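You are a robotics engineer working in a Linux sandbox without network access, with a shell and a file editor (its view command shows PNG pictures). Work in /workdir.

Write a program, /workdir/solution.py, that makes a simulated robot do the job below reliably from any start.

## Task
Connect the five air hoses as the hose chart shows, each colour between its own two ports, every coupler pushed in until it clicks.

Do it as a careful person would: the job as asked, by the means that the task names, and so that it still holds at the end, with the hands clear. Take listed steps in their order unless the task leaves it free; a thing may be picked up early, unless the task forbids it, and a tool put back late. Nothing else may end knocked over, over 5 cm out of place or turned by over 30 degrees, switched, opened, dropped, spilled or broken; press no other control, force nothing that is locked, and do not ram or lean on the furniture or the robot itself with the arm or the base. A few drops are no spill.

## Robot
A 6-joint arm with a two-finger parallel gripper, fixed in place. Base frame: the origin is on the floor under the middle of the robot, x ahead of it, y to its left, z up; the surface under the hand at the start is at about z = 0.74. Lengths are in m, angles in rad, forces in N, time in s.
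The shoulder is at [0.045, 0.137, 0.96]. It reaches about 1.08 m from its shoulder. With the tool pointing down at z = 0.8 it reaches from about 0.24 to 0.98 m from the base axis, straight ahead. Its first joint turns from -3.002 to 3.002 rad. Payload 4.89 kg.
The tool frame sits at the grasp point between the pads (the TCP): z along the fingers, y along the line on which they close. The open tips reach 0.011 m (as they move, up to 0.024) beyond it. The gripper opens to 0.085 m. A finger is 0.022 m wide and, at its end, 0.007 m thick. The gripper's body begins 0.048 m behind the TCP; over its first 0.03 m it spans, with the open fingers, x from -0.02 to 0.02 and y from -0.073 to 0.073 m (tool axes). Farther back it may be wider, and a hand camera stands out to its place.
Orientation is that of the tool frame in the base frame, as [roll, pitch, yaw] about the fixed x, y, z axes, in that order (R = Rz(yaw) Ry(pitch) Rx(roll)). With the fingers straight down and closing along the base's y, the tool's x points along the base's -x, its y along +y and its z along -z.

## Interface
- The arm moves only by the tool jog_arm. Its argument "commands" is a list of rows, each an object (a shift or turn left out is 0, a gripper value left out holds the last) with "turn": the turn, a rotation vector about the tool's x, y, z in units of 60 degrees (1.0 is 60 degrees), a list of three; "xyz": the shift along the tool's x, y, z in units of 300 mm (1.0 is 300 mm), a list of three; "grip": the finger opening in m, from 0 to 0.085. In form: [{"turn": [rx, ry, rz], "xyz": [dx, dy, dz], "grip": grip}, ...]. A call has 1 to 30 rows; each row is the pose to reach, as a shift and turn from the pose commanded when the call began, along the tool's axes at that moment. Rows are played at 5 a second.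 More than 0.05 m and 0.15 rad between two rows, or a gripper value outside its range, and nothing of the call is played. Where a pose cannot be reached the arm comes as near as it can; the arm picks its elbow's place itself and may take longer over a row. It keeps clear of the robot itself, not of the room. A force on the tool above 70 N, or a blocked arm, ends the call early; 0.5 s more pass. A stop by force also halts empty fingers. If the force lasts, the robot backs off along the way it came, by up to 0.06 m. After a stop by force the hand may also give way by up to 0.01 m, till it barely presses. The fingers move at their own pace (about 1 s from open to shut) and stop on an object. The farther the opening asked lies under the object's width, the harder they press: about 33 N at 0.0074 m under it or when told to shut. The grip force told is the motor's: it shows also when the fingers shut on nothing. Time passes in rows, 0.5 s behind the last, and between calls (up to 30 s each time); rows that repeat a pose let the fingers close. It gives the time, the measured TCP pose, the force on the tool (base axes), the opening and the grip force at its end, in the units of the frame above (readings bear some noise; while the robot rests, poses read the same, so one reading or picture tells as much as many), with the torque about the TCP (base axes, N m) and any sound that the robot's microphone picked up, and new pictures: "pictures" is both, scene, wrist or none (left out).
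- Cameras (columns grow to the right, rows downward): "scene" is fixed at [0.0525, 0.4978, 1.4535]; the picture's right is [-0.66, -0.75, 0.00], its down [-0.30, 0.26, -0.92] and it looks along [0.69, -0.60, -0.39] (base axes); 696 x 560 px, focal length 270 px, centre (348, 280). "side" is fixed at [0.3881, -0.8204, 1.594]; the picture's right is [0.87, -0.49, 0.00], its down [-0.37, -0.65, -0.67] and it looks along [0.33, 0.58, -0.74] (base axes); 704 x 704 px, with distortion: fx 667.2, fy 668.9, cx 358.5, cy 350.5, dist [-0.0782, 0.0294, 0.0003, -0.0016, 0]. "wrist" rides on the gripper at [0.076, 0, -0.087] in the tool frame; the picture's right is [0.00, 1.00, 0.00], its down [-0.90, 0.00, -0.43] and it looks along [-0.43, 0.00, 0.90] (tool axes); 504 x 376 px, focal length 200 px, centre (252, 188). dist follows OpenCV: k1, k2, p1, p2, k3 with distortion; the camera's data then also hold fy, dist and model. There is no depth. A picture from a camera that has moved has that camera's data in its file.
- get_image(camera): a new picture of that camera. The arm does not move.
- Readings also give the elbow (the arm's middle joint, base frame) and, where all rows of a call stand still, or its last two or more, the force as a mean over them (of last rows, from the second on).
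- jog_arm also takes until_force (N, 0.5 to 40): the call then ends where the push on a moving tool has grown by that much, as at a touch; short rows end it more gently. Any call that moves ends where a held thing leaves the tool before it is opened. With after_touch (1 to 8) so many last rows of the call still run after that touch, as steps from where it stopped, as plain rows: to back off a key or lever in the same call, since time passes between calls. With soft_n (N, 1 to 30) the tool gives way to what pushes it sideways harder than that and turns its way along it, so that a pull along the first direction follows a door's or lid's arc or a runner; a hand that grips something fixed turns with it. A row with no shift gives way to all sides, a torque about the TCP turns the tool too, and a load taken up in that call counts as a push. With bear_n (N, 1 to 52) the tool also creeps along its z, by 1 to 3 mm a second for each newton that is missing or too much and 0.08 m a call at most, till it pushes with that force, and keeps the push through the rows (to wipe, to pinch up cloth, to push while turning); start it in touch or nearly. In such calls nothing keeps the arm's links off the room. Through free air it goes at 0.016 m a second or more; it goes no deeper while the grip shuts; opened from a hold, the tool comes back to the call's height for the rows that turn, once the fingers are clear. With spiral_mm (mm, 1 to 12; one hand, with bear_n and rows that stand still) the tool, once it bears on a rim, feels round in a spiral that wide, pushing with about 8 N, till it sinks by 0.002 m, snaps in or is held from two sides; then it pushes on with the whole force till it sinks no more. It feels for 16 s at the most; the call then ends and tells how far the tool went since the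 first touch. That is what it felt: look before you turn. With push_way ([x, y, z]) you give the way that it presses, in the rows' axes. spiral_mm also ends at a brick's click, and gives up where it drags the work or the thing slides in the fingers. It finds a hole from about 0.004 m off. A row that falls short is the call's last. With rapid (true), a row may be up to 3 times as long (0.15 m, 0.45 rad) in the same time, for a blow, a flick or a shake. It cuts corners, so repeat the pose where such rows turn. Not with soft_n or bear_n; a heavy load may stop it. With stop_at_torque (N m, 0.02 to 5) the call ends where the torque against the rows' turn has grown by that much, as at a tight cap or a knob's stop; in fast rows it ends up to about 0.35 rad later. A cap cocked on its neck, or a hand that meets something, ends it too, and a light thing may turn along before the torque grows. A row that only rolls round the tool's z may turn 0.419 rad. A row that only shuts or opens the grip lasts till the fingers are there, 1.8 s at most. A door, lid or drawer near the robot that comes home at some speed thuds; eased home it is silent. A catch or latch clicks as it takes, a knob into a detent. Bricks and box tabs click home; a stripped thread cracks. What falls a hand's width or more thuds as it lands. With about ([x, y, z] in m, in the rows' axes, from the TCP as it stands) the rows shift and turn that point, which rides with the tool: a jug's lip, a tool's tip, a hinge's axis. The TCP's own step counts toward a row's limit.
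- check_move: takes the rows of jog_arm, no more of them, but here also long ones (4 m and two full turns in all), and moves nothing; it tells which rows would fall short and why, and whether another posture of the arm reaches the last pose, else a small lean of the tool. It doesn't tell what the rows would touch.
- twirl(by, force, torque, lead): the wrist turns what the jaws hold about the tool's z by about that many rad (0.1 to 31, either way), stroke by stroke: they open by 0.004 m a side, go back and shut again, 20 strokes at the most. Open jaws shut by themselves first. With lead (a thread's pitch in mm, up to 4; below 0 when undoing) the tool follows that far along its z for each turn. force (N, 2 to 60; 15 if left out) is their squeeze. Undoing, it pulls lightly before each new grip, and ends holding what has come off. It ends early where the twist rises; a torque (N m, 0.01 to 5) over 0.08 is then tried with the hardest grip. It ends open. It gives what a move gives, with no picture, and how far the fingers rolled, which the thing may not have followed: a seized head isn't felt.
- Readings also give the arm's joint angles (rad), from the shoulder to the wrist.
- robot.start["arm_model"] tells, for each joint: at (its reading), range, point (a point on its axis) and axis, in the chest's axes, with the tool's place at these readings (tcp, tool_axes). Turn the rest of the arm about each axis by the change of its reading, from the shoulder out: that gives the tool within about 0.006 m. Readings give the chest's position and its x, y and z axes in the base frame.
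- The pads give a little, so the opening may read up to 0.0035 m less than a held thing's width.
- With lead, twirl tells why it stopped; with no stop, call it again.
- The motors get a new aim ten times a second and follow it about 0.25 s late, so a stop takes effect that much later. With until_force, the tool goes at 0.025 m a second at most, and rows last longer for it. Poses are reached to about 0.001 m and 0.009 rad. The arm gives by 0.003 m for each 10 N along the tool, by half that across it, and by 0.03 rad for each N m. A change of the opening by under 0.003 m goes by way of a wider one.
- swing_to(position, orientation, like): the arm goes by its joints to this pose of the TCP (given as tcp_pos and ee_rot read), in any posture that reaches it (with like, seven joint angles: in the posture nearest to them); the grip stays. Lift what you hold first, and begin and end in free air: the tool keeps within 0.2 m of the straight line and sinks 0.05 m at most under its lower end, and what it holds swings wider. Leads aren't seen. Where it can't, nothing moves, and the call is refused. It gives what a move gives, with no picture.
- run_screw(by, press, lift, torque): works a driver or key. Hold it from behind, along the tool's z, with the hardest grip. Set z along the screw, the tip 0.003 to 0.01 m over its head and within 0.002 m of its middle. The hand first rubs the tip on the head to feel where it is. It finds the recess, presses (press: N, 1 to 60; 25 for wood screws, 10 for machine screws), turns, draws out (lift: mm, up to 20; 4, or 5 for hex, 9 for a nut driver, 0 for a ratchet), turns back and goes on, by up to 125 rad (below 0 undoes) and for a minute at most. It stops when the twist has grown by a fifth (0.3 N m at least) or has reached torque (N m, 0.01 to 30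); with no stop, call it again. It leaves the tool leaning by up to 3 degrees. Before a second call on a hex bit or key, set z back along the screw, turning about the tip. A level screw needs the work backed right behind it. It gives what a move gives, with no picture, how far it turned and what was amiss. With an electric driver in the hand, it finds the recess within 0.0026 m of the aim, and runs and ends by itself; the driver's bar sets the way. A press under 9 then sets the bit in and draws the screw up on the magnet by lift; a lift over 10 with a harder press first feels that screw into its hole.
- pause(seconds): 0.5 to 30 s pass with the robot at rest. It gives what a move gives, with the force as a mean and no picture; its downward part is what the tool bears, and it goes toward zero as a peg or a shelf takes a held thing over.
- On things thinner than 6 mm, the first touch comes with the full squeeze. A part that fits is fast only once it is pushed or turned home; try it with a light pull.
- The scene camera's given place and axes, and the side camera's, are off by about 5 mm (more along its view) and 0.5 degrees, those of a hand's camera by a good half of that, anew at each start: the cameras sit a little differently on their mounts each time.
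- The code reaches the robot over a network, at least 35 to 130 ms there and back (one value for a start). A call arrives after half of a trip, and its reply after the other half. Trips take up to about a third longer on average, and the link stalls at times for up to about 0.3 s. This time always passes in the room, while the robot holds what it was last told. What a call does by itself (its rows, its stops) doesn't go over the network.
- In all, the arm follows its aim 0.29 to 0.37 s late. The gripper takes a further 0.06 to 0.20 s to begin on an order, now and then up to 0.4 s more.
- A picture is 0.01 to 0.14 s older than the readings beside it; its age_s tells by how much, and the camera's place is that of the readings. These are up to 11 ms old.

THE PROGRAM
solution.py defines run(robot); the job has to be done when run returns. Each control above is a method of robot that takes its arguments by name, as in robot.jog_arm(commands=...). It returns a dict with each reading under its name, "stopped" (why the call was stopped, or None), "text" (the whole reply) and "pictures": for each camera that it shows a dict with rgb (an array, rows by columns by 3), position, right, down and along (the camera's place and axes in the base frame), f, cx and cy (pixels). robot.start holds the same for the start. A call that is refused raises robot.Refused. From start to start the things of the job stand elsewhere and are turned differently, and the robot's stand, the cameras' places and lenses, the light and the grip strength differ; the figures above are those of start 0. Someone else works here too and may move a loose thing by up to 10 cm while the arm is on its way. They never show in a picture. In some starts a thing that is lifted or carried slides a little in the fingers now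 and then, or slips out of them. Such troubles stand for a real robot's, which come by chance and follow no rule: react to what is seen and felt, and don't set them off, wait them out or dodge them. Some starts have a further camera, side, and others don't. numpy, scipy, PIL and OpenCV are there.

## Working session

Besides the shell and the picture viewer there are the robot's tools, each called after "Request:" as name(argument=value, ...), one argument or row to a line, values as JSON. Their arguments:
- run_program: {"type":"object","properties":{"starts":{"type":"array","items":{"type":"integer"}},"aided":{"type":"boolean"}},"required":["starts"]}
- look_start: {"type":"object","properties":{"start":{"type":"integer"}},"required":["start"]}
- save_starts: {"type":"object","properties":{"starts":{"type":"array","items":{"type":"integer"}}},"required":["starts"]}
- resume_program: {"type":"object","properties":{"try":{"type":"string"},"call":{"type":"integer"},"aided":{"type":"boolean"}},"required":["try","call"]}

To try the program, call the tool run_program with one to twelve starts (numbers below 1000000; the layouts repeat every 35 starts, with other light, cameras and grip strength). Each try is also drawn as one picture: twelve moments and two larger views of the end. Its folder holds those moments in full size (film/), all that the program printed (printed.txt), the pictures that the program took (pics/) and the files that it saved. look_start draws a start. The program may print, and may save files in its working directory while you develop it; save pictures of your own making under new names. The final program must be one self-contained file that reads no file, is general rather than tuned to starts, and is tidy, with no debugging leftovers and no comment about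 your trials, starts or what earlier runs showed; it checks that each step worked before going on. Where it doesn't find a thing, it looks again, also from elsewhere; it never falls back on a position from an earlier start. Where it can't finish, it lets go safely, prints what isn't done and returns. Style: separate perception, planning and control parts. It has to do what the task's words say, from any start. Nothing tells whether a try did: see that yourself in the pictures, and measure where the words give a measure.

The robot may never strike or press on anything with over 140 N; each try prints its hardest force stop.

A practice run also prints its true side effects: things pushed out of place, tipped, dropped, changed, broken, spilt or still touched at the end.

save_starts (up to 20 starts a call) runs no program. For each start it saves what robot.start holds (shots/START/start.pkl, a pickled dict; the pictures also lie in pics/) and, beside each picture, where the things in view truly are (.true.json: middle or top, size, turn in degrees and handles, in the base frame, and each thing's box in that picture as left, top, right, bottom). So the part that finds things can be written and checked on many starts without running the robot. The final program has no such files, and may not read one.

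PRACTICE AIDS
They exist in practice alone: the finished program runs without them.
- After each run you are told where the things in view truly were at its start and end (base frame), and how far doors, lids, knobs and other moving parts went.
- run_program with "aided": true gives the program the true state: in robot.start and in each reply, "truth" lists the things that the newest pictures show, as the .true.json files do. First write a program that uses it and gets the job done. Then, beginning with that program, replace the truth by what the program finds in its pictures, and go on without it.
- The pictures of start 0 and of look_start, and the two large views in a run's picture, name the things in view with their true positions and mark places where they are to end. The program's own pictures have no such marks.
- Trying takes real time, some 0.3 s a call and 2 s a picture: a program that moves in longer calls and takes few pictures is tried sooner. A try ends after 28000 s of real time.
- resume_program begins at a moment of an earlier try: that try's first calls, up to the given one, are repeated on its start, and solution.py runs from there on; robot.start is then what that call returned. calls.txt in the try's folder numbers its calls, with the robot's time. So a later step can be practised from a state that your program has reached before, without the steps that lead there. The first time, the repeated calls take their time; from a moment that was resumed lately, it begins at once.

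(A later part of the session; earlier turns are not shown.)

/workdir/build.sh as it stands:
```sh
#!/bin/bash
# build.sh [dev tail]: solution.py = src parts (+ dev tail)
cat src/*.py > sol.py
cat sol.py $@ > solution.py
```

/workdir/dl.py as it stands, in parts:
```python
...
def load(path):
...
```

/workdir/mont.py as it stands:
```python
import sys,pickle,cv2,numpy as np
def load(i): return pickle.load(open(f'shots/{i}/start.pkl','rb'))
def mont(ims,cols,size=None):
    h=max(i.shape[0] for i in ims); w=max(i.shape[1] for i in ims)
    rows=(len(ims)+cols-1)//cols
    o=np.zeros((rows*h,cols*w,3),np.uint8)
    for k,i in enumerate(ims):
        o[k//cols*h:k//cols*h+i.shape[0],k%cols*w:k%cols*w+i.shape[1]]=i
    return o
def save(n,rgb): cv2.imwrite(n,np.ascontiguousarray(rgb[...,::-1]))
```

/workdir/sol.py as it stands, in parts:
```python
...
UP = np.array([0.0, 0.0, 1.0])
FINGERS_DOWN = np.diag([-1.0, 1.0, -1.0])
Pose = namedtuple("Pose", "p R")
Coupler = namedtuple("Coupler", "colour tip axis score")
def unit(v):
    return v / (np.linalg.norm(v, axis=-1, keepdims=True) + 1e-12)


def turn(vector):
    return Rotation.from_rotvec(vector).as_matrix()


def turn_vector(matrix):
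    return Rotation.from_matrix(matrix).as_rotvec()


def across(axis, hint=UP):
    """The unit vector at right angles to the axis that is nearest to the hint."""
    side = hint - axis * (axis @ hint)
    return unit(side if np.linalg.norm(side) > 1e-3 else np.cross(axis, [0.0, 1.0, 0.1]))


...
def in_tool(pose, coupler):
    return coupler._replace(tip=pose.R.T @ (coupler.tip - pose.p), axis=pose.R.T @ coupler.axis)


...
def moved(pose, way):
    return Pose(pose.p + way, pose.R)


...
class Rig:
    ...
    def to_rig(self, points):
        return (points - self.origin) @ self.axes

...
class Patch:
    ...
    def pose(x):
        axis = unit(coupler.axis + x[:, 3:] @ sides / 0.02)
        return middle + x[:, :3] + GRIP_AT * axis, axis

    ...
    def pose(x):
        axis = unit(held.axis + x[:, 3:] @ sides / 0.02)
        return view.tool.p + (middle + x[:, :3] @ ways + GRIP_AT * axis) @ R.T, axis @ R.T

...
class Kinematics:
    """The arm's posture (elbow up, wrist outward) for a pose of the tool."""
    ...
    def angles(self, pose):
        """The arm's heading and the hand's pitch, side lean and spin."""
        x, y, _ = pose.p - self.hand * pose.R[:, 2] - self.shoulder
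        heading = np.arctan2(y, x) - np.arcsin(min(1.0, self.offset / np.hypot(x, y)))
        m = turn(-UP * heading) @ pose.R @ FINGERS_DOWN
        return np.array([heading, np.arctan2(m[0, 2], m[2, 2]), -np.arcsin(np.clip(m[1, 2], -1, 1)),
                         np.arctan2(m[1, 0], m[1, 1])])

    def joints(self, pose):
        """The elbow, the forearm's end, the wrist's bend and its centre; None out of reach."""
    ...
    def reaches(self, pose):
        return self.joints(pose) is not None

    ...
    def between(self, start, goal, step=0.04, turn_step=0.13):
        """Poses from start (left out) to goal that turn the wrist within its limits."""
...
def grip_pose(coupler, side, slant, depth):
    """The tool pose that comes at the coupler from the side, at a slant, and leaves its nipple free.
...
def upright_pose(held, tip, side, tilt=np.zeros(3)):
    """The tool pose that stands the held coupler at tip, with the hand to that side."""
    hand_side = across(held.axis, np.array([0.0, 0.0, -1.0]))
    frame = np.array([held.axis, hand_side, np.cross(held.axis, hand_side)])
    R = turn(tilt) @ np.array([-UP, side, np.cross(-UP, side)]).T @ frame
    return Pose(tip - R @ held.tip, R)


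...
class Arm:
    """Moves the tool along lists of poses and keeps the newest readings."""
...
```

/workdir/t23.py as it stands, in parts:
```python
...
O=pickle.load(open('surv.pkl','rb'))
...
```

View /workdir/v/a.png

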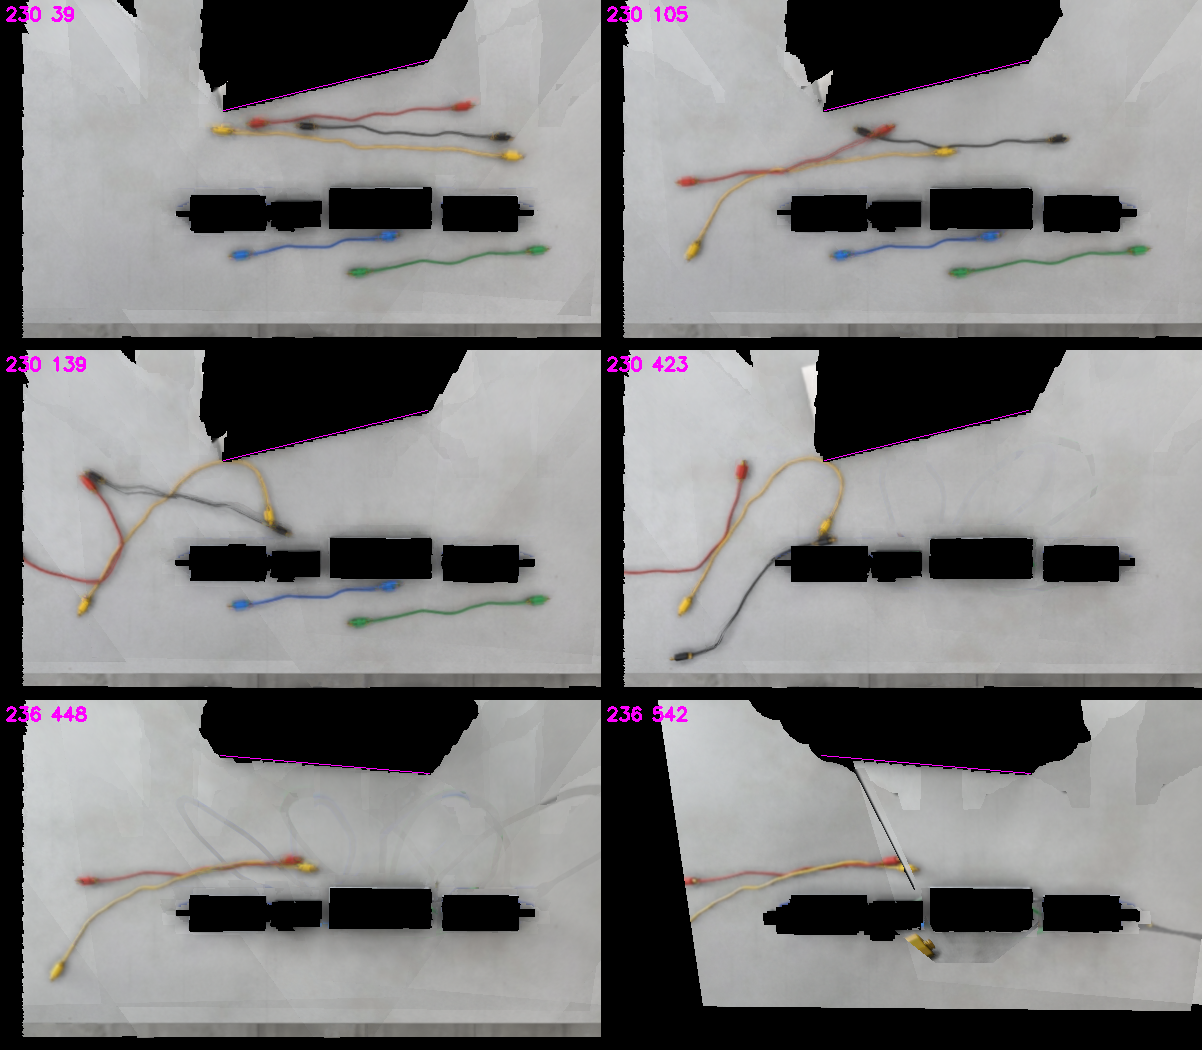

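```bash
cd /workdir && cat t20.py t21.py t12.py dl.py; ls inks | wc -l; grep -n "TOW" runs/019_start230/log.txt | cut -c1-150; sed -n '/^515/,/SETBACK/p' runs/019_start236/log.txt | tail -8 | cut -c1-200
```

```text
# cache ink maps of all surveys of some runs -> inks/*.pkl
from dl import *
os.makedirs('inks',exist_ok=True)
for r in sys.argv[1:]:
    if not os.path.exists(r+'/chart.pkl'): continue
    D,V,rig,m=load(r); chart=Chart(*pickle.load(open(r+'/chart.pkl','rb'))); groups=[]; prev=None
    for v in V:
        if v.tag=='survey':
            if prev is None or prev.tag!='survey' or len(groups[-1])==6 or v.e['call']-prev.e['call']>4: groups.append([])
            groups[-1].append(v)
        prev=v
    out=[]
    for vs in groups:
        if len(vs)<4: continue
        t=true_chart(truth(vs)); ch=chart
        if t:
            ch=Chart(np.zeros(3),np.radians(t['yaw'])); ch=Chart(np.r_[t['centre'][:2],rig.table+0.002]-0.0968*ch.back,ch.yaw)
        for v in vs: v.mask(rig,ch)
        (u_low, u_high), (v_low, v_high), _ = TABLE_TOP
        u, v = np.meshgrid(np.arange(u_low + 0.015, u_high - 0.015, CELL), np.arange(v_low + 0.015, v_high - 0.1, CELL))
        grid = rig.to_base(np.stack([u, v, np.full_like(u, HOSE_RADIUS)], axis=-1))
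        T=truth(vs); tc={c:[rig.to_rig(np.array(t['centre'])) for t in T if t['name']==c+' coupler'] for c in COLOURS}
        out.append((vs[-1].e['call'],table_ink(vs,grid).astype(np.float16),tc))
        for v in vs: v.cover=v.free=v.known=v.plain=None
    pickle.dump((rig.origin,rig.yaw,out),open('inks/'+r.split('/')[-1]+'.pkl','wb'))
from dl import *
import sol,collections
S=collections.defaultdict(list); G=collections.defaultdict(list); H=collections.defaultdict(list); t0=time.time(); n=0
for f in sorted(glob.glob('inks/*.pkl')):
    o,y,out=pickle.load(open(f,'rb')); rig=Rig(o,y)
    for call,ink,tc in out:
        sol.table_ink=lambda v,g:ink.astype(np.float32)
        cov=lying_hoses(None,rig); n+=1
        for c in COLOURS:
            if len(tc[c])!=2 or max(abs(t[2]-0.01) for t in tc[c])>0.015: continue
            L=centre_line(cov[c])
            if L is None: print(f[-7:-4],call,c,None); continue
            E=[rig.to_rig(behind_tip(end_coupler(c,w,rig.table),0.0195)) for w in (L,L[::-1])]
            e=[min(np.linalg.norm((x-t)[:2]) for x in E) for t in sorted(tc[c],key=lambda t:t[0])]
            S[c].append(len(L)*5); G[c]+=[np.sum(np.linalg.norm(cov[c]-w[4],axis=1)<0.012) for w in (L,L[::-1])] if max(e)<0.015 else []; H[c].append(np.sum(np.linalg.norm(cov[c]-L[len(L)//3],axis=1)<0.012))
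            if max(e)>0.015 or abs(shortfall(c,L))>0.04: print(f[-7:-4],call,c,len(L)*5,np.round(e,3)*1e3,[(t[:2]*1e3).round().astype(int).tolist() for t in sorted(tc[c],key=lambda t:t[0])])
for c in S: print(c,len(S[c]),np.percentile(S[c],[0,10,50,90,100]),np.percentile(G[c],[0,5,50]),np.percentile(H[c],[50,95,100]))
print((time.time()-t0)/n)
from dl import *
O=pickle.load(open('lines.pkl','rb')); np.set_printoptions(suppress=True)
for r,e in O.items():
    rig=e['rig']; sc=Scene(rig,e['chart'],dict(blue=(2,3),red=(1,4),yellow=(0,6),green=(5,8),black=(7,9))); sc.clouds={c:np.r_[e["cov"][c],e["lines"][c]] for c in COLOURS}
    P=Planner(Kinematics(e['start']),Pose(np.array([.076,0,-.087]),np.array([[0,1,0],[-.9,0,-.43],[-.43,0,.9]]).T),sc); o=[]; t=time.time()
    def f(T,L):
        if T is None: return 'NONE'
        i=np.linalg.norm(L-T.point,axis=1).argmin(); return f'{T.cost:.2f}/s{min(i,len(L)-i)*5}/l{np.degrees(np.arccos(-T.pose.R[2,2])):.0f}'
    for c in COLOURS:
        L=e['lines'][c]
    for c in ('yellow','red','black'): o.append(c[0]+f(P.fetch(c,e['lines'][c]),e['lines'][c])); sc.clouds[c]=sc.clouds[c][:0]
    for c in ('blue','green'):
        L=e['lines'][c]; g=[min([x.cost for x in P.grasps(end_coupler(c,l,rig.table))]+[9]) for l in (L,L[::-1])]
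        o.append(c[:2]+str(np.round(g,1))+f(P.spread(c,L),L))
    print(r[5:],*o,f'{time.time()-t:.0f}s')
from sol import *
import pickle,time,os,sys
from mont import mont,save
def load(path):
    D=pickle.load(open(path+'/log.pkl','rb')); m=Mount(); V=[]
    for e in D['log']:
        if 'wrist' not in e['pictures']: continue
        p=e['pictures']['wrist']; p['rgb']=cv2.imdecode(p['png'],1)
        v=View(p,Pose(np.array(e['tcp_pos']),Rotation.from_euler('xyz',e['ee_rot']).as_matrix()),e['opening'],m); v.tag=e['tag']; v.truth=e.get('truth'); v.e=e; V.append(v)
    m.white=table_colour(V[0])
    if os.path.exists(path+'/cal.pkl'): o,y,m.shift,m.twist=pickle.load(open(path+'/cal.pkl','rb')); rig=Rig(o,y)
    else:
        rig=calibrate(V[2:7],find_rig(V[0]),m); pickle.dump((rig.origin,rig.yaw,m.shift,m.twist),open(path+'/cal.pkl','wb'))
    return D,V,rig,m
SURVEY=[f'runs/006_start{s}' for s in (4,10,12,14,24,27,29,30,32,34)]
def truth(V):
    T={}
    for v in V:
        for t in v.truth or []: T[t['name'],tuple(t['centre'])]=t
    return list(T.values())
def paint(v):
    o=np.full(v.rgb.shape,255.)
    for k,c in dict(black=(0,0,0),navy=(120,0,160),blue=(0,120,255),red=(255,0,0),green=(0,200,0),yellow=(255,200,0)).items():
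        a=v.maps[k][...,None]; o=o*(1-a)+a*np.array(c)
    return o.astype(np.uint8)
def true_couplers(T,col):
    H=[t for t in T if t['name']==col+' hose']; out=[]
    for t in T:
        if t['name']==col+' coupler' and H:
            c=np.array(t['centre']); e=min(H[0]['corners'],key=lambda e:np.linalg.norm(c-e)); a=unit(c-e)
            out.append(Coupler(col,c+a*0.0195,a,1))
    return out
import glob
def rundir(r): return sorted(glob.glob(f'runs/*{r}'))[-1] if '_' in r else sorted(glob.glob(f'runs/*_start{r}'))[-1]
def true_chart(T):
    for t in T or []:
        if 'chart' in t['name']: return t
32
2:42 61 TOW [T(yellow 0.16 r0.0075 [ 47.9 159.9   7.5] z-1.00 to P([-199.9  -69.    35.6]))]
9:75 134 TOW [T(red 0.16 r0.0075 [116.6 177.6   7.5] z-1.00 to P([-223.3   60.6   35.6]))]
16:108 204 TOW [T(black 1.01 r0.0025 [213.1 138.2   2.5] z-1.00 to P([-124.5  135.    29.1]))]
131:393 716 TOW [T(black 0.48 r0.0025 [-170.8  150.1    2.5] z-1.00 to P([-191.3 -180.    29.1]))]
194:612 1107 TOW [T(red 0.48 r0.0025 [-282.9  -21.7    2.5] z-1.00 to P([-138.6 -180.    29.1]))]
524 973     shift [[0.    0.    0.001]] P([324.6 -21.7  75.9]) F [ 0.1  0.  -3.8] open 0.0159 clicks 8 
526 976     shift [[ 0.     0.    -0.008]] P([324.5 -21.8  75.8]) F [ 1.3  0.4 -0.4] open 0.0159 clicks 8 stopped in row 5: the force on the tool changed by as much a
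527 977 is_held_down  -> True 
528 979     set_grip [0.0240] P([324.5 -21.8  75.9]) F [-0.1 -0.   0.1] open 0.0238 clicks 8 
539 989 route [P([324.8 -44.8  81.3]) P([-23.1 149.7 325.1])] None
539 989 route [P([324.8 -44.8  81.3]) P([302.8 150.1 325. ])] None
542 996 lines 4
542 996 SETBACK a hose cannot be got at
```

```bash
cd /workdir && cat src/20_view.py src/50_kin.py
```

```text
# ======================================================================================
# Perception
# ======================================================================================

def ramp(value, low, high):
    return np.clip((value - low) / (high - low), 0, 1)


def sample(image, pixels, outside=0.0):
    """Bilinear look-up of an image at pixel positions of any shape."""
    flat = pixels.reshape(-1, 2).astype(np.float32)
    padded = np.resize(flat, (len(flat) // 1024 + 1, 1024, 2))
    values = cv2.remap(image, padded, None, cv2.INTER_LINEAR, borderValue=(outside,) * 4)
    values = values.reshape((-1,) + image.shape[2:])[:len(flat)]
    return values.reshape(pixels.shape[:-1] + image.shape[2:])


class Mount:
    """How the wrist camera truly sits, against its given place, and the light's colour."""

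    def __init__(self):
        self.shift, self.twist, self.white = np.zeros(3), np.eye(3), None


class View:
    """One picture of the wrist camera."""

    def __init__(self, picture, tool, opening, mount):
        self.rgb, self.tool, self.opening, self.mount = picture["rgb"], tool, opening, mount
        self.given = Pose(np.array(picture["position"], float),
                          np.array([picture[key] for key in ("right", "down", "along")]).T)
        self.f = picture["f"]
        self.centre = np.array([picture["cx"], picture["cy"]]) - 0.5
        self.cover = self.free = self.known = self.plain = None

    @property
    def camera(self):
        return Pose(self.given.p + self.given.R @ self.mount.shift, self.given.R @ self.mount.twist)

    def depth(self, points):
        eye, axes = self.camera
        return (points - eye) @ axes[:, 2]

    def project(self, points):
        eye, axes = self.camera
        local = (points - eye) @ axes
        pixels = local[..., :2] * (self.f / np.maximum(local[..., 2:], 1e-3)) + self.centre
        return np.clip(pixels, -5000, 5000)

    def rays(self, pixels):
        flat = (np.asarray(pixels, float) - self.centre) / self.f
        return np.concatenate([flat, np.ones_like(flat[..., :1])], axis=-1) @ self.camera.R.T

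    def on_level(self, pixels, height):
        rays, eye = self.rays(pixels), self.camera.p
        return eye + rays * ((height - eye[2]) / rays[..., 2:])

    @cached_property
    def maps(self):
        return colour_maps(self.rgb, self.mount.white)

    def mask(self, rig, chart):
        """Notes where the picture shows the gripper, the room or the bare table, and how far off the solids are."""
        height, width = self.rgb.shape[:2]
        rays = self.rays(np.stack(np.meshgrid(np.arange(0.5, width, 2), np.arange(0.5, height, 2)), axis=-1))
        eye = self.camera.p
        cover = np.minimum(rig.first_hit(eye, rays), chart.first_hit(eye, rays))
        self.cover, table = (np.minimum(run, 9).astype(np.float32).repeat(2, axis=0).repeat(2, axis=1)
                             for run in (cover, rig.first_hit(eye, rays, [TABLE_TOP])))
        self.free = np.ones((height, width), np.float32)
        balls = hand_balls(round(self.opening, 3))
        centres = self.tool.p + balls[:, :3] @ self.tool.R.T
        pixels, depths = np.round(self.project(centres)).astype(np.int32), self.depth(centres)
        for side in (-1, 1):
            cv2.fillConvexPoly(self.free, cv2.convexHull(pixels[(balls[:, 3] == 0) & (side * balls[:, 1] > 0)]), 0)
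        for pixel, depth, radius in zip(pixels, depths, balls[:, 3]):
            if radius > 0 and depth > 0.03:
                cv2.circle(self.free, pixel.tolist(), round((radius + 0.004) * self.f / depth), 0, -1)
        self.free[height * 7 // 8:] = 0
        self.known = self.free * (np.minimum(self.cover, table) < 8)
        self.plain = cv2.erode(self.known * (self.cover > 8), np.ones((3, 3), np.uint8))

    def shows(self, points, pixels):
        """1 where nothing known hides the point at its pixel, else 0."""
        return sample(self.free, pixels) * (self.depth(points) < sample(self.cover, pixels) + 0.003)


def table_colour(view):
    """The colour of the bare table: the commonest of the paler greys."""
    pixels = view.rgb[:view.rgb.shape[0] * 3 // 5].reshape(-1, 3).astype(np.float32)
    level = pixels.mean(axis=1)
    pale = (level > np.percentile(level, 55)) & (level < np.percentile(level, 90))
    return np.median(pixels[pale], axis=0)


def colour_maps(rgb, white):
    """For each colour, how surely (0 to 1) each pixel shows it. Brass counts as yellow."""
    image = rgb.astype(np.float32) / white.astype(np.float32)
    r, g, b = image[..., 0], image[..., 1], image[..., 2]
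    top = image.max(axis=2) + 0.12
    return {
        "blue": ramp(np.minimum(b - r, 2.6 * (g - r)) / top, 0.2, 0.45) * ramp((b - g) / top, 0.05, 0.15),
        "navy": ramp((b - g) / top, 0.2, 0.35),
        "red": ramp((r - g) / top, 0.2, 0.42) * ramp((g - b) / top, 0.24, 0.14),
        "green": ramp((g - np.maximum(r, b)) / top, 0.08, 0.25),
        "yellow": ramp((g - b) / top, 0.12, 0.3) * ramp((r - g) / top, -0.08, 0.02),
        "black": ramp(top - 0.12, 0.62, 0.44) * ramp((top - 0.12 - image.min(axis=2)) / top, 0.28, 0.16),
    }


def find_rig(view):
    """The rig's rough place, from its red knob, blue port rings and cylinder caps, or None."""
    rings = cv2.GaussianBlur(view.maps["blue"], (0, 0), 1.5)
    navy = cv2.GaussianBlur(view.maps["navy"], (0, 0), 1.5)
    caps = np.array([(u + du, v, 0.048) for u in PORTS[[0, 1, 8, 9], 0]
                     for du in (-0.011, 0.011) for v in (-0.024, 0.011)])
    _, _, stats, middles = cv2.connectedComponentsWithStats((view.maps["red"] > 0.5).astype(np.uint8))
    steps = np.arange(-0.016, 0.0161, 0.002)
    shifts = np.array([(dx, dy, 0) for dx in steps for dy in steps])
    best, best_score = None, 0.3
    for middle in middles[1:][stats[1:, cv2.CC_STAT_AREA] > 30]:
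        knob = view.on_level(middle, NOMINAL_TABLE + KNOB_TOP[2] - 0.005)
        knob[2] = NOMINAL_TABLE + KNOB_TOP[2]
        for yaw in np.radians(np.arange(-150, -30, 0.5)):
            axes = turn(UP * yaw)
            origins = (knob - axes @ KNOB_TOP + shifts)[:, None]
            score = (sample(rings, view.project(origins + PORTS @ axes.T)).mean(axis=1)
                     + 0.4 * sample(navy, view.project(origins + caps @ axes.T)).mean(axis=1))
            if score.max() > best_score:
                best, best_score = Rig(origins[score.argmax(), 0], yaw), score.max()
    return best


def find_ring(view, port, reach):
    """The pixel of the middle of the port ring within reach of the expected place, or None."""
    cell, half = 0.0004, 18
    span = np.arange(-half - round(reach / cell), half + round(reach / cell) + 1) * cell
    grid = port + np.stack(np.broadcast_arrays(span[None, :], span[:, None], 0.0), axis=-1)
    pixels = view.project(grid)
    if view.depth(port) > 0.3 or pixels.min() < 0 or np.any(pixels > view.rgb.shape[1::-1]):
        return None
    patch = sample(view.rgb.astype(np.float32) / view.mount.white.astype(np.float32), pixels)
    blueness = np.minimum(patch[..., 2] - patch[..., 0], 2.2 * (patch[..., 1] - patch[..., 0]))
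    blueness /= patch[..., 2] + 0.15
    radius = np.hypot(*np.mgrid[-half:half + 1, -half:half + 1]) * cell
    pattern = ramp(radius, 0.0035, 0.0051).astype(np.float32)
    match = cv2.matchTemplate(blueness, pattern, cv2.TM_CCOEFF_NORMED, mask=(radius < 0.0063).astype(np.uint8))
    match = np.nan_to_num(match, posinf=0, neginf=0)
    row, col = np.unravel_index(match.argmax(), match.shape)
    if match[row, col] < 0.8 or not (0 < row < len(match) - 1 and 0 < col < len(match) - 1):
        return None
    if blueness[row:row + 2 * half + 1, col:col + 2 * half + 1][abs(radius - 0.0056) < 0.0006].mean() < 0.2:
        return None
    fine = [0.5 * (a - c) / (a - 2 * b + c)
            for a, b, c in (match[row, col - 1:col + 2], match[row - 1:row + 2, col])]
    return view.project(grid[row + half, col + half] + cell * np.array(fine + [0]))


def calibrate(views, rig, mount):
    """Fits the rig's place and the camera's mount to the rings; None if too few are seen."""
    state = np.r_[rig.origin, rig.yaw, mount.shift, turn_vector(mount.twist)]

    def apply(x):
        mount.shift, mount.twist = x[4:7], turn(x[7:10])
        return Rig(x[:3], x[3])

    def misfit(x):
        ports = apply(x).ports
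        errors = [view.project(ports[port]) - pixel for view, port, pixel in seen]
        return np.r_[np.ravel(errors), x[4:7] / 0.03, x[7:10] / 0.05]

    for reach in (0.012, 0.005, 0.002):
        seen = [(view, i, find_ring(view, port, reach)) for view in views for i, port in enumerate(rig.ports)]
        seen = [entry for entry in seen if entry[2] is not None]
        if len(seen) < 10 or len({id(entry[0]) for entry in seen}) < 3:
            return None
        for scale in (2.0, 0.3):
            fit = least_squares(misfit, state, loss="cauchy", f_scale=scale, x_scale=1e-3)
            state = fit.x
        rig = apply(state)
    return rig if np.median(np.abs(fit.fun)) < 0.4 else None


# ======================================================================================
# Planning
# ======================================================================================

class Kinematics:
    """The arm's posture (elbow up, wrist outward) for a pose of the tool."""

    def __init__(self, start):
        model = start["arm_model"]
        points, axes = np.array(model["point"]), np.array(model["axis"])

        def in_plane(v):
            return np.linalg.norm(v - axes[1] * (v @ axes[1]))

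        self.shoulder = np.array(start["chest position"]) + points[0]
        self.upper_arm, self.forearm = in_plane(points[3] - points[1]), in_plane(points[4] - points[3])
        self.offset = (points[5] - points[0]) @ axes[1]
        self.wrist = abs((points[6] - points[5]) @ axes[5])
        self.hand = (np.array(model["tcp"]) - points[5]) @ axes[6]
        self.spin_limit = model["range"][6][1] - 0.08

    def angles(self, pose):
        """The arm's heading and the hand's pitch, side lean and spin."""
        x, y, _ = pose.p - self.hand * pose.R[:, 2] - self.shoulder
        heading = np.arctan2(y, x) - np.arcsin(min(1.0, self.offset / np.hypot(x, y)))
        m = turn(-UP * heading) @ pose.R @ FINGERS_DOWN
        return np.array([heading, np.arctan2(m[0, 2], m[2, 2]), -np.arcsin(np.clip(m[1, 2], -1, 1)),
                         np.arctan2(m[1, 0], m[1, 1])])

    def joints(self, pose):
        """The elbow, the forearm's end, the wrist's bend and its centre; None out of reach."""
        heading, pitch, lean, spin = self.angles(pose)
        if abs(spin) > self.spin_limit or not -1.02 < lean < 1.1 or not -1.6 < pitch < 1.0:
            return None
        ahead, left, _ = turn(UP * heading).T
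        centre = pose.p - self.hand * pose.R[:, 2]
        bend = centre + self.wrist * unit(np.cross(left, pose.R[:, 2]))
        end = bend - self.offset * left
        span = np.linalg.norm(end - self.shoulder)
        if not 0.165 < span < self.upper_arm + self.forearm - 0.012 or centre[0] < self.shoulder[0] + 0.19:
            return None
        way = (end - self.shoulder) / span
        along = (span ** 2 + self.upper_arm ** 2 - self.forearm ** 2) / (2 * span)
        elbow = self.shoulder + way * along + np.cross(way, left) * np.sqrt(self.upper_arm ** 2 - along ** 2)
        return elbow, end, bend, centre

    def reaches(self, pose):
        return self.joints(pose) is not None

    def along(self, waypoints, step=0.02):
        return [pose for first, last in zip(waypoints, waypoints[1:]) for pose in self.between(first, last, step)]

    def between(self, start, goal, step=0.04, turn_step=0.13):
        """Poses from start (left out) to goal that turn the wrist within its limits."""
        first, last = self.angles(start), self.angles(goal)
        count = max(1, int(np.ceil(np.linalg.norm(goal.p - start.p) / step)))
        while True:
            shares = np.linspace(0, 1, count + 1)[:, None]
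            angles = first + (last - first) * shares
            turns = Rotation.from_euler("Z", angles[:, :1]) * Rotation.from_euler("YXZ", angles[:, 1:])
            largest = (turns[:-1].inv() * turns[1:]).magnitude().max()
            if largest <= turn_step:
                break
            count = max(count + 1, int(count * largest / turn_step))
        places = start.p + (goal.p - start.p) * shares
        return [Pose(p, R @ FINGERS_DOWN) for p, R in zip(places[1:], turns.as_matrix()[1:])]


def aim_camera(camera_in_tool, eye, target, heading=0.0, lift=0.3):
    """The tool pose that puts the camera at eye, with the target above the fingers in the picture."""
    level = turn(UP * heading) @ FINGERS_DOWN @ camera_in_tool.R
    sight, wanted = level @ np.array([0, -np.sin(lift), np.cos(lift)]), unit(target - eye)
    swing = unit(np.cross(sight, wanted)) * np.arccos(np.clip(sight @ wanted, -1, 1))
    R = turn(swing) @ level @ camera_in_tool.R.T
    return Pose(eye - R @ camera_in_tool.p, R)
```

```bash
cd /workdir && sed -n '527,546p' runs/019_start236/calls.txt | cut -c1-260; sed -n '/^515/,/SETBACK/p' runs/019_start236/log.txt | head -12| cut -c1-200; python - <<'E'
from dl import *
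D,V,rig,m=load('runs/019_start236')
for v in V:
    if 500<v.e['call']<570: print(v.e['call'],v.tag,(rig.to_rig(v.tool.p)*1e3).round(),v.e['stopped'])
E
```

```text
527 977.0 s pause
528 978.9 s jog_arm
529 980.3 s jog_arm
530 980.4 s get_image
531 982.6 s jog_arm
532 983.7 s pause
533 984.0 s get_image
534 985.3 s jog_arm
535 986.5 s pause
536 986.6 s get_image
537 988.1 s jog_arm
538 989.2 s pause
539 989.3 s get_image
540 994.6 s jog_arm
541 995.8 s pause
542 995.9 s get_image
543 997.4 s get_image
544 998.9 s jog_arm
545 1000.1 s pause
546 1000.2 s get_image
515 958     carry [] P([ 324.3 -127.3  115.8]) F [-0.1 -0.2 -0.5] open 0.0159 clicks 7 
515 958 PLUG red 4 C(red [18.3  0.  36.4] [-0.    0.86  0.51] 0.93)
516 960     carry [] P([324.6 -21.5 104.4]) F [-0.   0.2  1.6] open 0.0159 clicks 7 
518 962 fit_held  -> C(red [16.9  1.  39.7] [0.   0.82 0.57] 0.88) 
522 971 FOLLOW SPIRAL wrist_force: [0.8, 0.2, 0.3] | mean force: [-0.33, -0.08, 11.02] | opening: 0.0159 | the tool went since the first touch: [0.0005, 0.0001, -0.0124] | heard: snap | stopped in row
522 971     feel_in [] P([324.5 -21.8  75.8]) F [ 0.1 -0.3 11. ] open 0.0159 clicks 8 stopped in row 3: it sank and bears again, or is held from t
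524 973     shift [[0.    0.    0.001]] P([324.6 -21.7  75.9]) F [ 0.1  0.  -3.8] open 0.0159 clicks 8 
526 976     shift [[ 0.     0.    -0.008]] P([324.5 -21.8  75.8]) F [ 1.3  0.4 -0.4] open 0.0159 clicks 8 stopped in row 5: the force on the tool changed by as much a
527 977 is_held_down  -> True 
528 979     set_grip [0.0240] P([324.5 -21.8  75.9]) F [-0.1 -0.   0.1] open 0.0238 clicks 8 
539 989 route [P([324.8 -44.8  81.3]) P([-23.1 149.7 325.1])] None
539 989 route [P([324.8 -44.8  81.3]) P([302.8 150.1 325. ])] None
502 inspect [398. -96. 134.] None
505 inspect [363. -79. 129.] None
508 pick [ 398. -100.   69.] None
518 check_hold [325. -22. 104.] None
533 survey [325. -45.  81.] None
536 survey [325. -45.  81.] None
539 survey [325. -45.  81.] None
542 survey [325. -45.  81.] None
546 survey [325. -45.  81.] None
549 survey [325. -45.  81.] None
552 survey [325. -45.  81.] None
555 survey [325. -45.  81.] None
559 survey [325. -45.  81.] None
562 survey [325. -45.  81.] None
565 survey [325. -45.  81.] None
568 survey [325. -45.  81.] None
```

```bash
cd /workdir && cat cr.py; python - <<'E'
from dl import *
D,V,rig,m=load('runs/019_start236')
for e in D['log']:
    if 460<e['call']<548: print(e['call'],e['tag'],list(e['pictures']),e['wrist_force'],e['opening'],e.get('joint angles'))
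e=[e for e in D['log'] if e['call']==530]
print(e[0]['text'][:900] if e else '')
print([e for e in D['log'] if e['call']==533][0]['text'][:900])
E
```

```text
# cr.py cols RUN:cam:call[,call..] ... -> v/a.png   (nearest picture of that camera at or after the call)
from dl import *
ims=[]; C={}
for a in sys.argv[2:]:
    r,cam,calls=a.split(':'); import glob; r=glob.glob(f'runs/*{r}')[-1] if '_' in r else sorted(glob.glob(f'runs/*_start{r}'))[-1]
    if r not in C: C={r:pickle.load(open(r+'/log.pkl','rb'))}
    for c in calls.split(','):
        e=next((e for e in C[r]['log'] if cam in e['pictures'] and e['call']>=int(c)),None)
        if e is None: continue
        im=cv2.imdecode(e['pictures'][cam]['png'],1)
        if cam=='side': im=np.ascontiguousarray(im[170:546,120:624])
        cv2.putText(im,f"{r.split('start')[1]} {e['call']} {e['tag']}",(5,20),0,.6,(255,0,255),2); ims.append(im)
save('v/a.png',mont(ims,int(sys.argv[1])))
463 pick ['wrist'] [-0.3, -0.5, 0.3] 0.0275 [0.07, 0.723, 0.0, 1.674, 2.403, 0.871, 1.585]
473 carry ['side'] [0.0, -0.4, -0.2] 0.0149 [-1.098, -0.401, 0.0, 1.993, 1.848, 0.923, -0.162]
476 carry ['side'] [-0.2, 0.4, -0.3] 0.0149 [-0.037, 0.494, 0.0, 2.684, 3.958, 1.988, 0.394]
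477 lay_down ['side'] [-0.2, 0.4, -0.3] 0.0149 [-0.037, 0.494, 0.0, 2.684, 3.958, 1.988, 0.394]
480 check_hold ['wrist'] [-0.4, 0.6, 0.3] 0.0149 [-0.342, 0.576, 0.0, 2.461, 3.869, 1.312, -0.234]
493 plug ['side'] [-0.4, -0.1, -0.7] 0.0234 [-0.239, 0.531, 0.0, 2.707, 4.098, 1.62, 0.04]
496 inspect ['wrist'] [-0.8, -0.2, 1.4] 0.0275 [-1.117, 0.648, 0.0, 1.607, 1.775, 1.042, -0.131]
499 inspect ['wrist'] [0.3, -0.2, -0.8] 0.0275 [-1.025, 0.325, 0.0, 2.037, 2.379, 1.086, -1.061]
502 inspect ['wrist'] [0.2, 0.4, 0.4] 0.0275 [-0.929, 0.241, 0.0, 2.276, 2.868, 1.246, -0.853]
505 inspect ['wrist'] [0.0, 0.9, -0.3] 0.0275 [-0.677, 0.297, 0.0, 2.299, 3.101, 1.644, -0.641]
508 pick ['wrist'] [0.3, -0.6, 0.9] 0.0275 [-0.564, 0.499, 0.0, 2.07, 2.702, 2.086, -1.705]
518 check_hold ['wrist'] [-0.1, 0.4, -0.2] 0.0159 [-0.892, 0.705, 0.0, 2.37, 3.897, 0.833, -0.555]
530 plug ['side'] [-0.1, 0.0, -0.4] 0.0238 [-0.986, 0.934, 0.0, 2.374, 4.271, 0.679, -0.501]
533 survey ['wrist'] [0.1, 0.0, -0.7] 0.0275 [-0.986, 0.934, 0.0, 2.374, 4.271, 0.679, -0.501]
536 survey ['wrist'] [0.6, -0.7, 0.0] 0.0275 [-0.986, 0.934, 0.0, 2.374, 4.271, 0.679, -0.501]
539 survey ['wrist'] [-0.6, 0.1, 1.2] 0.0275 [-0.986, 0.934, 0.0, 2.374, 4.271, 0.679, -0.501]
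542 survey ['wrist'] [-0.6, -0.5, 0.0] 0.0275 [-0.986, 0.934, 0.0, 2.374, 4.271, 0.679, -0.501]
543 setback ['side'] [-0.6, -0.5, 0.0] 0.0275 [-0.986, 0.934, 0.0, 2.374, 4.271, 0.679, -0.501]
546 survey ['wrist'] [0.5, -0.6, 1.0] 0.0275 [-0.986, 0.934, 0.0, 2.374, 4.271, 0.679, -0.501]
t: 980.3
tcp_pos: [0.5822, -0.2043, 0.8213]
ee_rot: [-3.129, 1.204, -3.129]
wrist_force: [-0.1, 0.0, -0.4]
wrist_torque: [0.01, 0.04, 0.0]
opening: 0.0238
grasp_force: 0.0
joint angles: [-0.986, 0.934, 0.0, 2.374, 4.271, 0.679, -0.501]
elbow: [0.2545, -0.2819, 1.2129]
out of reach, approached as far as the arm can: row 3 (row 3: the arm would meet the robot's body; short by 0.013 m and 0.0 rad)
joints allow a turn about the tool's z of: [3.491, -2.443]
chest position: [0.0, 0.0, 0.96]
chest axes: [[1.0, 0.0, 0.0], [0.0, 1.0, 0.0], [0.0, 0.0, 1.0]]
t: 983.7
tcp_pos: [0.5823, -0.2042, 0.8213]
ee_rot: [-3.129, 1.204, -3.129]
wrist_force: [0.1, 0.0, -0.7]
mean force: [-0.18, -0.04, -0.14]
wrist_torque: [0.03, 0.0, -0.02]
opening: 0.0275
grasp_force: 0.1
joint angles: [-0.986, 0.934, 0.0, 2.374, 4.271, 0.679, -0.501]
elbow: [0.2545, -0.2819, 1.2129]
chest position: [0.0, 0.0, 0.96]
chest axes: [[1.0, 0.0, 0.0], [0.0, 1.0, 0.0], [0.0, 0.0, 1.0]]
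```

```bash
cd /workdir && cat dev_e3.py | head -40; python - <<'E'
from dl import *
import re
np.set_printoptions(suppress=True,precision=3)
for r in sorted(glob.glob('runs/01[489]_*')):
    if not os.path.exists(r+'/log.pkl'): continue
    D=pickle.load(open(r+'/log.pkl','rb')); K=Kinematics(D['start']); seen=set()
    for e in D['log']:
        t=[l for l in e['text'].split('\n') if 'out of reach' in l]
        if t:
            p=Pose(np.array(e['tcp_pos']),Rotation.from_euler('xyz',e['ee_rot']).as_matrix())
            print(r[-12:],e['call'],e['tag'],t[0][47:130],np.array(e['joint angles']),K.angles(p),np.array(K.joints(p)).tolist() and np.array(K.joints(p))[1:].ravel())
print(K.shoulder,K.upper_arm,K.forearm,K.offset,K.wrist,K.hand,D['start']['arm_model']['range'])
E
```

```text
import pickle
def run(robot):
    arm=Arm(robot); K=arm.kinematics; held=usual_hold('red'); out=[]; first=True
    for y in (0.15,0.0,-0.15,-0.3,-0.45):
      for z in (0.82,0.95,1.1,1.3):
        for tl in (0,.7,-.7):
            P=[upright_pose(held,np.array([x,y,z]),np.array([-1.,0,0]),np.array([tl,0,0])) for x in np.arange(.66,.25,-.015)]
            p,R=arm.pose
            r=robot.check_move(commands=[{"xyz":(R.T@(q.p-p)/.3).tolist(),"turn":(turn_vector(R.T@q.R)/(np.pi/3)).tolist()} for q in P])
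            out.append((y,z,tl,[tuple(q) for q in P],{k:v for k,v in r.items() if k!='pictures'}))
    pickle.dump(out,open('cm.pkl','wb'))
014_start147 523 plug  row 1 (row 1: the arm would meet the robot's body; short by 0.013 m and 0.0 rad) [-1.016  0.838  0.     2.48   4.115  0.738 -0.637] [-1.016 -0.796  0.835  0.639] [ 0.19  -0.21   0.858  0.304 -0.14   0.858  0.341 -0.199  0.93 ]
014_start163 656 plug  row 1 (row 1: the arm would meet the robot's body; short by 0.012 m and 0.0 rad) [-1.026  0.84   0.     2.475  4.098  0.709 -0.654] [-1.027 -0.783  0.863  0.656] [ 0.189 -0.213  0.858  0.304 -0.144  0.858  0.34  -0.204  0.928]
019_start230 729 plug  row 1 (row 1: the arm would meet the robot's body; short by 0.012 m and 0.0 rad) [-1.026  0.829  0.     2.485  4.1    0.717 -0.658] [-1.027 -0.785  0.854  0.659] [ 0.187 -0.211  0.861  0.302 -0.141  0.861  0.339 -0.202  0.931]
019_start236 530 plug  row 3 (row 3: the arm would meet the robot's body; short by 0.013 m and 0.0 rad) [-0.986  0.934  0.     2.374  4.271  0.679 -0.501] [-0.985 -0.964  0.891  0.5  ] [ 0.213 -0.231  0.826  0.325 -0.157  0.826  0.356 -0.204  0.908]
[0.06 0.   0.96] 0.4250057518716435 0.39198979437963893 0.13400183000000002 0.09994366999999998 0.24210895 [[-2.96706, 2.96706], [-1.65806, 1.95477], [0.0, 0.0], [0.03491, 2.86234], [-1.15192, 4.76475], [-2.96706, 2.96706], [-3.05433, 3.05433]]
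```

```bash
cd /workdir && ls runs/01[23]_start23/; python - <<'E'
from dl import *
import re
np.set_printoptions(suppress=True,precision=3,linewidth=200)
f=glob.glob('runs/01[23]_start23/cm.pkl')[-1]; O=pickle.load(open(f,'rb'))
print(O[0][4]['text'][:700]); print(O[0][4].keys())
E
```

```text
runs/012_start23/:
calls.txt
cm.pkl
film
film.png
pics
printed.txt
solution.py

runs/013_start23/:
calls.txt
film
film.png
log.txt
pics
printed.txt
solution.py
would fall short: row 15, 16, 17, 18, 19, 20, 21, 22, 23, 24, 25, 26, 27, 28 (row 15: the arm would meet the robot's body; short by 0.009 m and 0.0 rad; no clear posture reaches the last pose from here; it does with the tool turned by [-0.175, 0.0, -0.192] rad about the base axes)
dict_keys(['stopped', 'text', 'would fall short', 'truth'])
```

```bash
cd /workdir && cat > dev_e6.py <<'E'

import pickle
def run(robot):
    arm=Arm(robot); K=arm.kinematics; out=[]; rng=np.random.default_rng(1)
    while len(out)<420:
        y=rng.uniform(-0.6,0.5); z=rng.choice([rng.uniform(0.75,0.9),rng.uniform(0.75,1.4)],p=[.7,.3])
        if rng.random()<0.65:
            c=Coupler('red',np.zeros(3),-UP,1.0); held=in_tool(grip_pose(c,across(UP),np.radians(rng.uniform(30,75)),0.009),c)
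            R=upright_pose(held,np.zeros(3),turn(UP*rng.uniform(-1,1))@np.array([-1.,0,0]),np.array([rng.choice([0,rng.uniform(-.7,.7)]),0,0])).R
        else: R=turn(np.r_[rng.uniform(-.8,.8,2),0])@turn(UP*rng.uniform(-2,2))@FINGERS_DOWN
        P=[Pose(np.array([x,y,z]),R) for x in np.arange(.68,.2,-.02)]
        if not K.reaches(P[0]): continue
        P=K.between(arm.pose,P[0],0.3,0.7)[:-1][:6]+P
        p,R=arm.pose
        try: r=robot.check_move(commands=[{"xyz":(R.T@(q.p-p)/.3).tolist(),"turn":(turn_vector(R.T@q.R)/(np.pi/3)).tolist()} for q in P])
        except robot.Refused as e: r={'text':'refused '+str(e)}
        out.append(([tuple(q) for q in P],r['text']))
    pickle.dump(out,open('cm.pkl','wb'))
E
./build.sh dev_e6.py
```

```text
(no output)
```

Request:
run_program(
  starts=[23],
  aided=true,
)

```text
start 23: the program ran to its end; ended at 72 s after 420 calls; force stops 0; side effects: none; picture: runs/020_start23/film.png
truly, at the start (base frame, m): blue hose middle [0.509, -0.104, 0.744]; blue coupler middle [0.496, 0.049, 0.747], turned -175.0 degrees; blue coupler middle [0.52, -0.258, 0.747], turned -175.0 degrees; red hose middle [0.737, -0.168, 0.746]; red coupler middle [0.765, 0.029, 0.747], turned 161.0 degrees; red coupler middle [0.815, -0.346, 0.747], turned 45.0 degrees; yellow hose middle [0.679, -0.265, 0.743]; yellow coupler middle [0.656, 0.028, 0.747], turned -178.0 degrees; yellow coupler middle [0.699, -0.558, 0.747], turned -177.0 degrees; green hose middle [0.476, -0.259, 0.744]; green coupler middle [0.442, -0.079, 0.747], turned -170.0 degrees; green coupler middle [0.507, -0.44, 0.747], turned -170.0 degrees; black hose middle [0.763, -0.308, 0.746]; black coupler middle [0.783, -0.11, 0.747], turned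 176.0 degrees; black coupler middle [0.741, -0.505, 0.747], turned 168.0 degrees
truly, at the end (base frame, m): blue hose middle [0.509, -0.104, 0.744]; blue coupler middle [0.496, 0.049, 0.747], turned -175.0 degrees; blue coupler middle [0.52, -0.258, 0.747], turned -175.0 degrees; red hose middle [0.737, -0.168, 0.746]; red coupler middle [0.765, 0.029, 0.747], turned 161.0 degrees; red coupler middle [0.815, -0.346, 0.747], turned 45.0 degrees; yellow hose middle [0.679, -0.265, 0.743]; yellow coupler middle [0.656, 0.028, 0.747], turned -178.0 degrees; yellow coupler middle [0.699, -0.558, 0.747], turned -177.0 degrees; green hose middle [0.476, -0.259, 0.744]; green coupler middle [0.442, -0.079, 0.747], turned -170.0 degrees; green coupler middle [0.507, -0.44, 0.747], turned -170.0 degrees; black hose middle [0.763, -0.308, 0.746]; black coupler middle [0.783, -0.11, 0.747], turned 176.0 degrees; black coupler middle [0.741, -0.505, 0.747], turned 168.0 degrees
```

```bash
cd /workdir && cat > t24.py <<'E'
from dl import *
import re,collections
np.set_printoptions(suppress=True,precision=3,linewidth=200)
O=pickle.load(open('runs/020_start23/cm.pkl','rb')); D=pickle.load(open('runs/019_start236/log.pkl','rb')); K=Kinematics(D['start'])
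def J(pose):
    heading,pitch,lean,spin=K.angles(pose); ahead,left,_=turn(UP*heading).T
    centre=pose.p-K.hand*pose.R[:,2]; bend=centre+K.wrist*unit(np.cross(left,pose.R[:,2])); end=bend-K.offset*left
    span=np.linalg.norm(end-K.shoulder); way=(end-K.shoulder)/span; al=(span**2+K.upper_arm**2-K.forearm**2)/(2*span)
    return np.array([K.shoulder+way*al+np.cross(way,left)*np.sqrt(max(K.upper_arm**2-al**2,0)),end,bend,centre]),span
C=collections.Counter(); B=[]
for P,t in O:
    m=re.search(r'\(row (\d+): ([^;]*)(?:; short by ([\d.]+) m)?',t)
    if not m: C[t[:30]]+=1; continue
    C[m[2]]+=1; i=int(m[1])-1; P=[Pose(*q) for q in P]
    if i==0 or abs(P[i].p[1]-P[i-1].p[1])>1e-6: C['early']+=1; continue
    b=moved(P[i],np.array([min(float(m[3] or .01),.02),0,0])); B.append((m[2],b,*J(b),K.reaches(b)))
if __name__=='__main__':
    print(C); print(collections.Counter((b[0],b[4]) for b in B))
    for b in sorted(B,key=lambda b:(b[0],b[2][1][2])):
        if b[4]: print(b[0][-12:],b[2][1],b[2][2],b[2][3],round(b[3],3),K.angles(b[1]))
E
python t24.py | cut -c1-200 | head -90
```

```text
Counter({"the arm would meet the robot's body": 204, 'every row is in reach': 176, "the arm can't take that pose from this posture": 16, 'joint 4 at its end (1 is at the shoulder)': 15, 'joint 6 at it
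Counter({("the arm would meet the robot's body", False): 176, ("the arm would meet the robot's body", True): 28, ("the arm can't take that pose from this posture", False): 16, ('joint 4 at its end (1 
he shoulder) [0.367 0.053 0.708] [0.344 0.185 0.708] [0.361 0.188 0.806] 0.401 [ 0.171 -1.398  0.669 -0.383]
he shoulder) [ 0.357 -0.124  0.708] [ 0.409 -0.     0.708] [ 0.422 -0.006  0.807] 0.409 [-0.396 -1.422 -0.258  0.174]
he shoulder) [ 0.292 -0.211  0.716] [ 0.382 -0.112  0.716] [ 0.394 -0.123  0.814] 0.398 [-0.738 -1.407  0.192  0.697]
he shoulder) [ 0.289 -0.008  0.742] [0.293 0.126 0.742] [0.332 0.125 0.834] 0.316 [-0.033 -1.173 -0.564  0.418]
he shoulder) [ 0.267 -0.164  0.762] [ 0.35  -0.059  0.762] [ 0.369 -0.073  0.859] 0.33 [-0.668 -1.331  1.051 -0.468]
he shoulder) [ 0.295 -0.075  0.767] [0.335 0.053 0.767] [0.365 0.043 0.863] 0.313 [-0.309 -1.258  0.372  0.117]
he shoulder) [ 0.294 -0.083  0.774] [0.339 0.043 0.774] [0.366 0.033 0.87 ] 0.311 [-0.342 -1.283 -0.178 -0.052]
he shoulder) [0.274 0.023 0.808] [0.26  0.156 0.808] [0.292 0.16  0.903] 0.263 [ 0.107 -1.243  0.317 -0.119]
he shoulder) [ 0.256 -0.013  0.812] [0.265 0.121 0.812] [0.304 0.118 0.904] 0.246 [-0.066 -1.163 -0.001 -0.   ]
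he shoulder) [ 0.326 -0.076  0.813] [0.362 0.053 0.813] [0.375 0.05  0.912] 0.313 [-0.278 -1.444  0.749 -0.291]
he shoulder) [0.266 0.012 0.815] [0.258 0.146 0.815] [0.294 0.148 0.909] 0.252 [ 0.059 -1.211 -0.025 -0.592]
he shoulder) [ 0.224 -0.046  0.831] [0.26  0.083 0.831] [0.303 0.071 0.92 ] 0.214 [-0.272 -1.111 -0.014  0.107]
he shoulder) [0.244 0.005 0.861] [0.241 0.139 0.861] [0.271 0.14  0.957] 0.209 [ 0.028 -1.264  0.087  0.028]
he shoulder) [ 0.234 -0.005  0.863] [0.237 0.129 0.863] [0.273 0.128 0.956] 0.199 [-0.029 -1.209 -0.074 -0.16 ]
robot's body [ 0.218 -0.202  0.756] [ 0.323 -0.12   0.756] [ 0.342 -0.143  0.852] 0.327 [-0.908 -1.268  0.628  0.835]
robot's body [ 0.194 -0.268  0.761] [ 0.314 -0.208  0.761] [ 0.333 -0.245  0.852] 0.36 [-1.107 -1.142  0.296  0.135]
robot's body [ 0.179 -0.277  0.764] [ 0.302 -0.224  0.764] [ 0.317 -0.26   0.856] 0.36 [-1.166 -1.169  0.086  0.259]
robot's body [ 0.221 -0.125  0.774] [ 0.304 -0.019  0.774] [ 0.348 -0.054  0.857] 0.276 [-0.66  -0.974  1.041  0.531]
robot's body [ 0.22  -0.166  0.796] [ 0.317 -0.073  0.796] [ 0.357 -0.115  0.877] 0.283 [-0.803 -0.943  0.473  0.319]
robot's body [ 0.229 -0.021  0.802] [0.246 0.112 0.802] [0.306 0.104 0.882] 0.232 [-0.126 -0.924  0.737  0.47 ]
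robot's body [ 0.218 -0.11   0.806] [ 0.295 -0.     0.806] [ 0.359 -0.045  0.868] 0.247 [-0.61  -0.666  1.057  0.837]
robot's body [ 0.218 -0.225  0.814] [ 0.327 -0.148  0.814] [ 0.354 -0.186  0.903] 0.311 [-0.96  -1.095  0.193  0.118]
robot's body [ 0.218 -0.171  0.815] [ 0.316 -0.08   0.815] [ 0.347 -0.113  0.904] 0.274 [-0.826 -1.106  0.469 -0.122]
robot's body [ 0.142 -0.278  0.82 ] [ 0.271 -0.24   0.82 ] [ 0.283 -0.284  0.909] 0.322 [-1.284 -1.1    0.558  0.447]
robot's body [ 0.204 -0.186  0.844] [ 0.31  -0.103  0.844] [ 0.355 -0.161  0.913] 0.262 [-0.91  -0.762  0.96   0.709]
robot's body [ 0.196 -0.093  0.856] [0.272 0.017 0.856] [ 0.333 -0.024  0.924] 0.195 [-0.6   -0.745  0.328 -0.68 ]
robot's body [ 0.183 -0.236  0.859] [ 0.302 -0.174  0.859] [ 0.329 -0.227  0.939] 0.284 [-1.09  -0.927  0.416  0.294]
robot's body [ 0.222 -0.011  0.866] [0.231 0.123 0.866] [0.312 0.118 0.925] 0.188 [-0.065 -0.631 -0.665 -0.256]
robot's body [0.218 0.022 0.867] [0.2   0.154 0.867] [0.275 0.164 0.933] 0.185 [ 0.135 -0.72   0.138 -0.363]
robot's body [ 0.218 -0.034  0.868] [0.246 0.097 0.868] [0.32  0.081 0.934] 0.186 [-0.212 -0.72   0.565 -0.134]
robot's body [ 0.177 -0.093  0.871] [0.26  0.012 0.871] [ 0.316 -0.032  0.94 ] 0.174 [-0.669 -0.775  0.435  0.406]
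robot's body [0.217 0.018 0.872] [0.202 0.151 0.872] [0.269 0.158 0.946] 0.181 [ 0.111 -0.84  -0.634 -0.996]
robot's body [ 0.221 -0.001  0.873] [0.222 0.133 0.873] [0.29  0.133 0.946] 0.183 [-0.004 -0.814 -0.337 -0.751]
robot's body [0.211 0.022 0.876] [0.191 0.155 0.876] [0.28  0.168 0.92 ] 0.174 [ 0.146 -0.45  -0.765 -1.231]
robot's body [ 0.113 -0.152  0.882] [ 0.24  -0.108  0.882] [ 0.253 -0.146  0.974] 0.179 [-1.236 -1.166  0.541  0.44 ]
robot's body [ 0.176 -0.091  0.883] [0.258 0.015 0.883] [ 0.296 -0.015  0.971] 0.166 [-0.666 -1.065 -0.02  -0.011]
robot's body [ 0.192 -0.075  0.883] [0.258 0.042 0.883] [0.319 0.008 0.955] 0.17 [-0.514 -0.802 -0.436 -0.032]
robot's body [ 0.213 -0.033  0.884] [0.242 0.098 0.884] [0.297 0.085 0.966] 0.174 [-0.215 -0.962  0.306  0.207]
robot's body [ 0.14  -0.138  0.885] [ 0.256 -0.071  0.885] [ 0.298 -0.144  0.938] 0.176 [-1.047 -0.565  0.428  0.58 ]
robot's body [ 0.661 -0.334  1.008] [ 0.726 -0.217  1.008] [ 0.808 -0.262  0.975] 0.689 [-0.507  0.34  -1.014 -1.319]
robot's body [ 0.328 -0.176  1.014] [ 0.402 -0.065  1.014] [ 0.482 -0.117  0.986] 0.325 [-0.582  0.283 -0.976 -1.23 ]
robot's body [ 0.096 -0.08   1.108] [ 0.218 -0.025  1.108] [ 0.259 -0.115  1.095] 0.172 [-1.148  0.132  0.435  0.089]
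```

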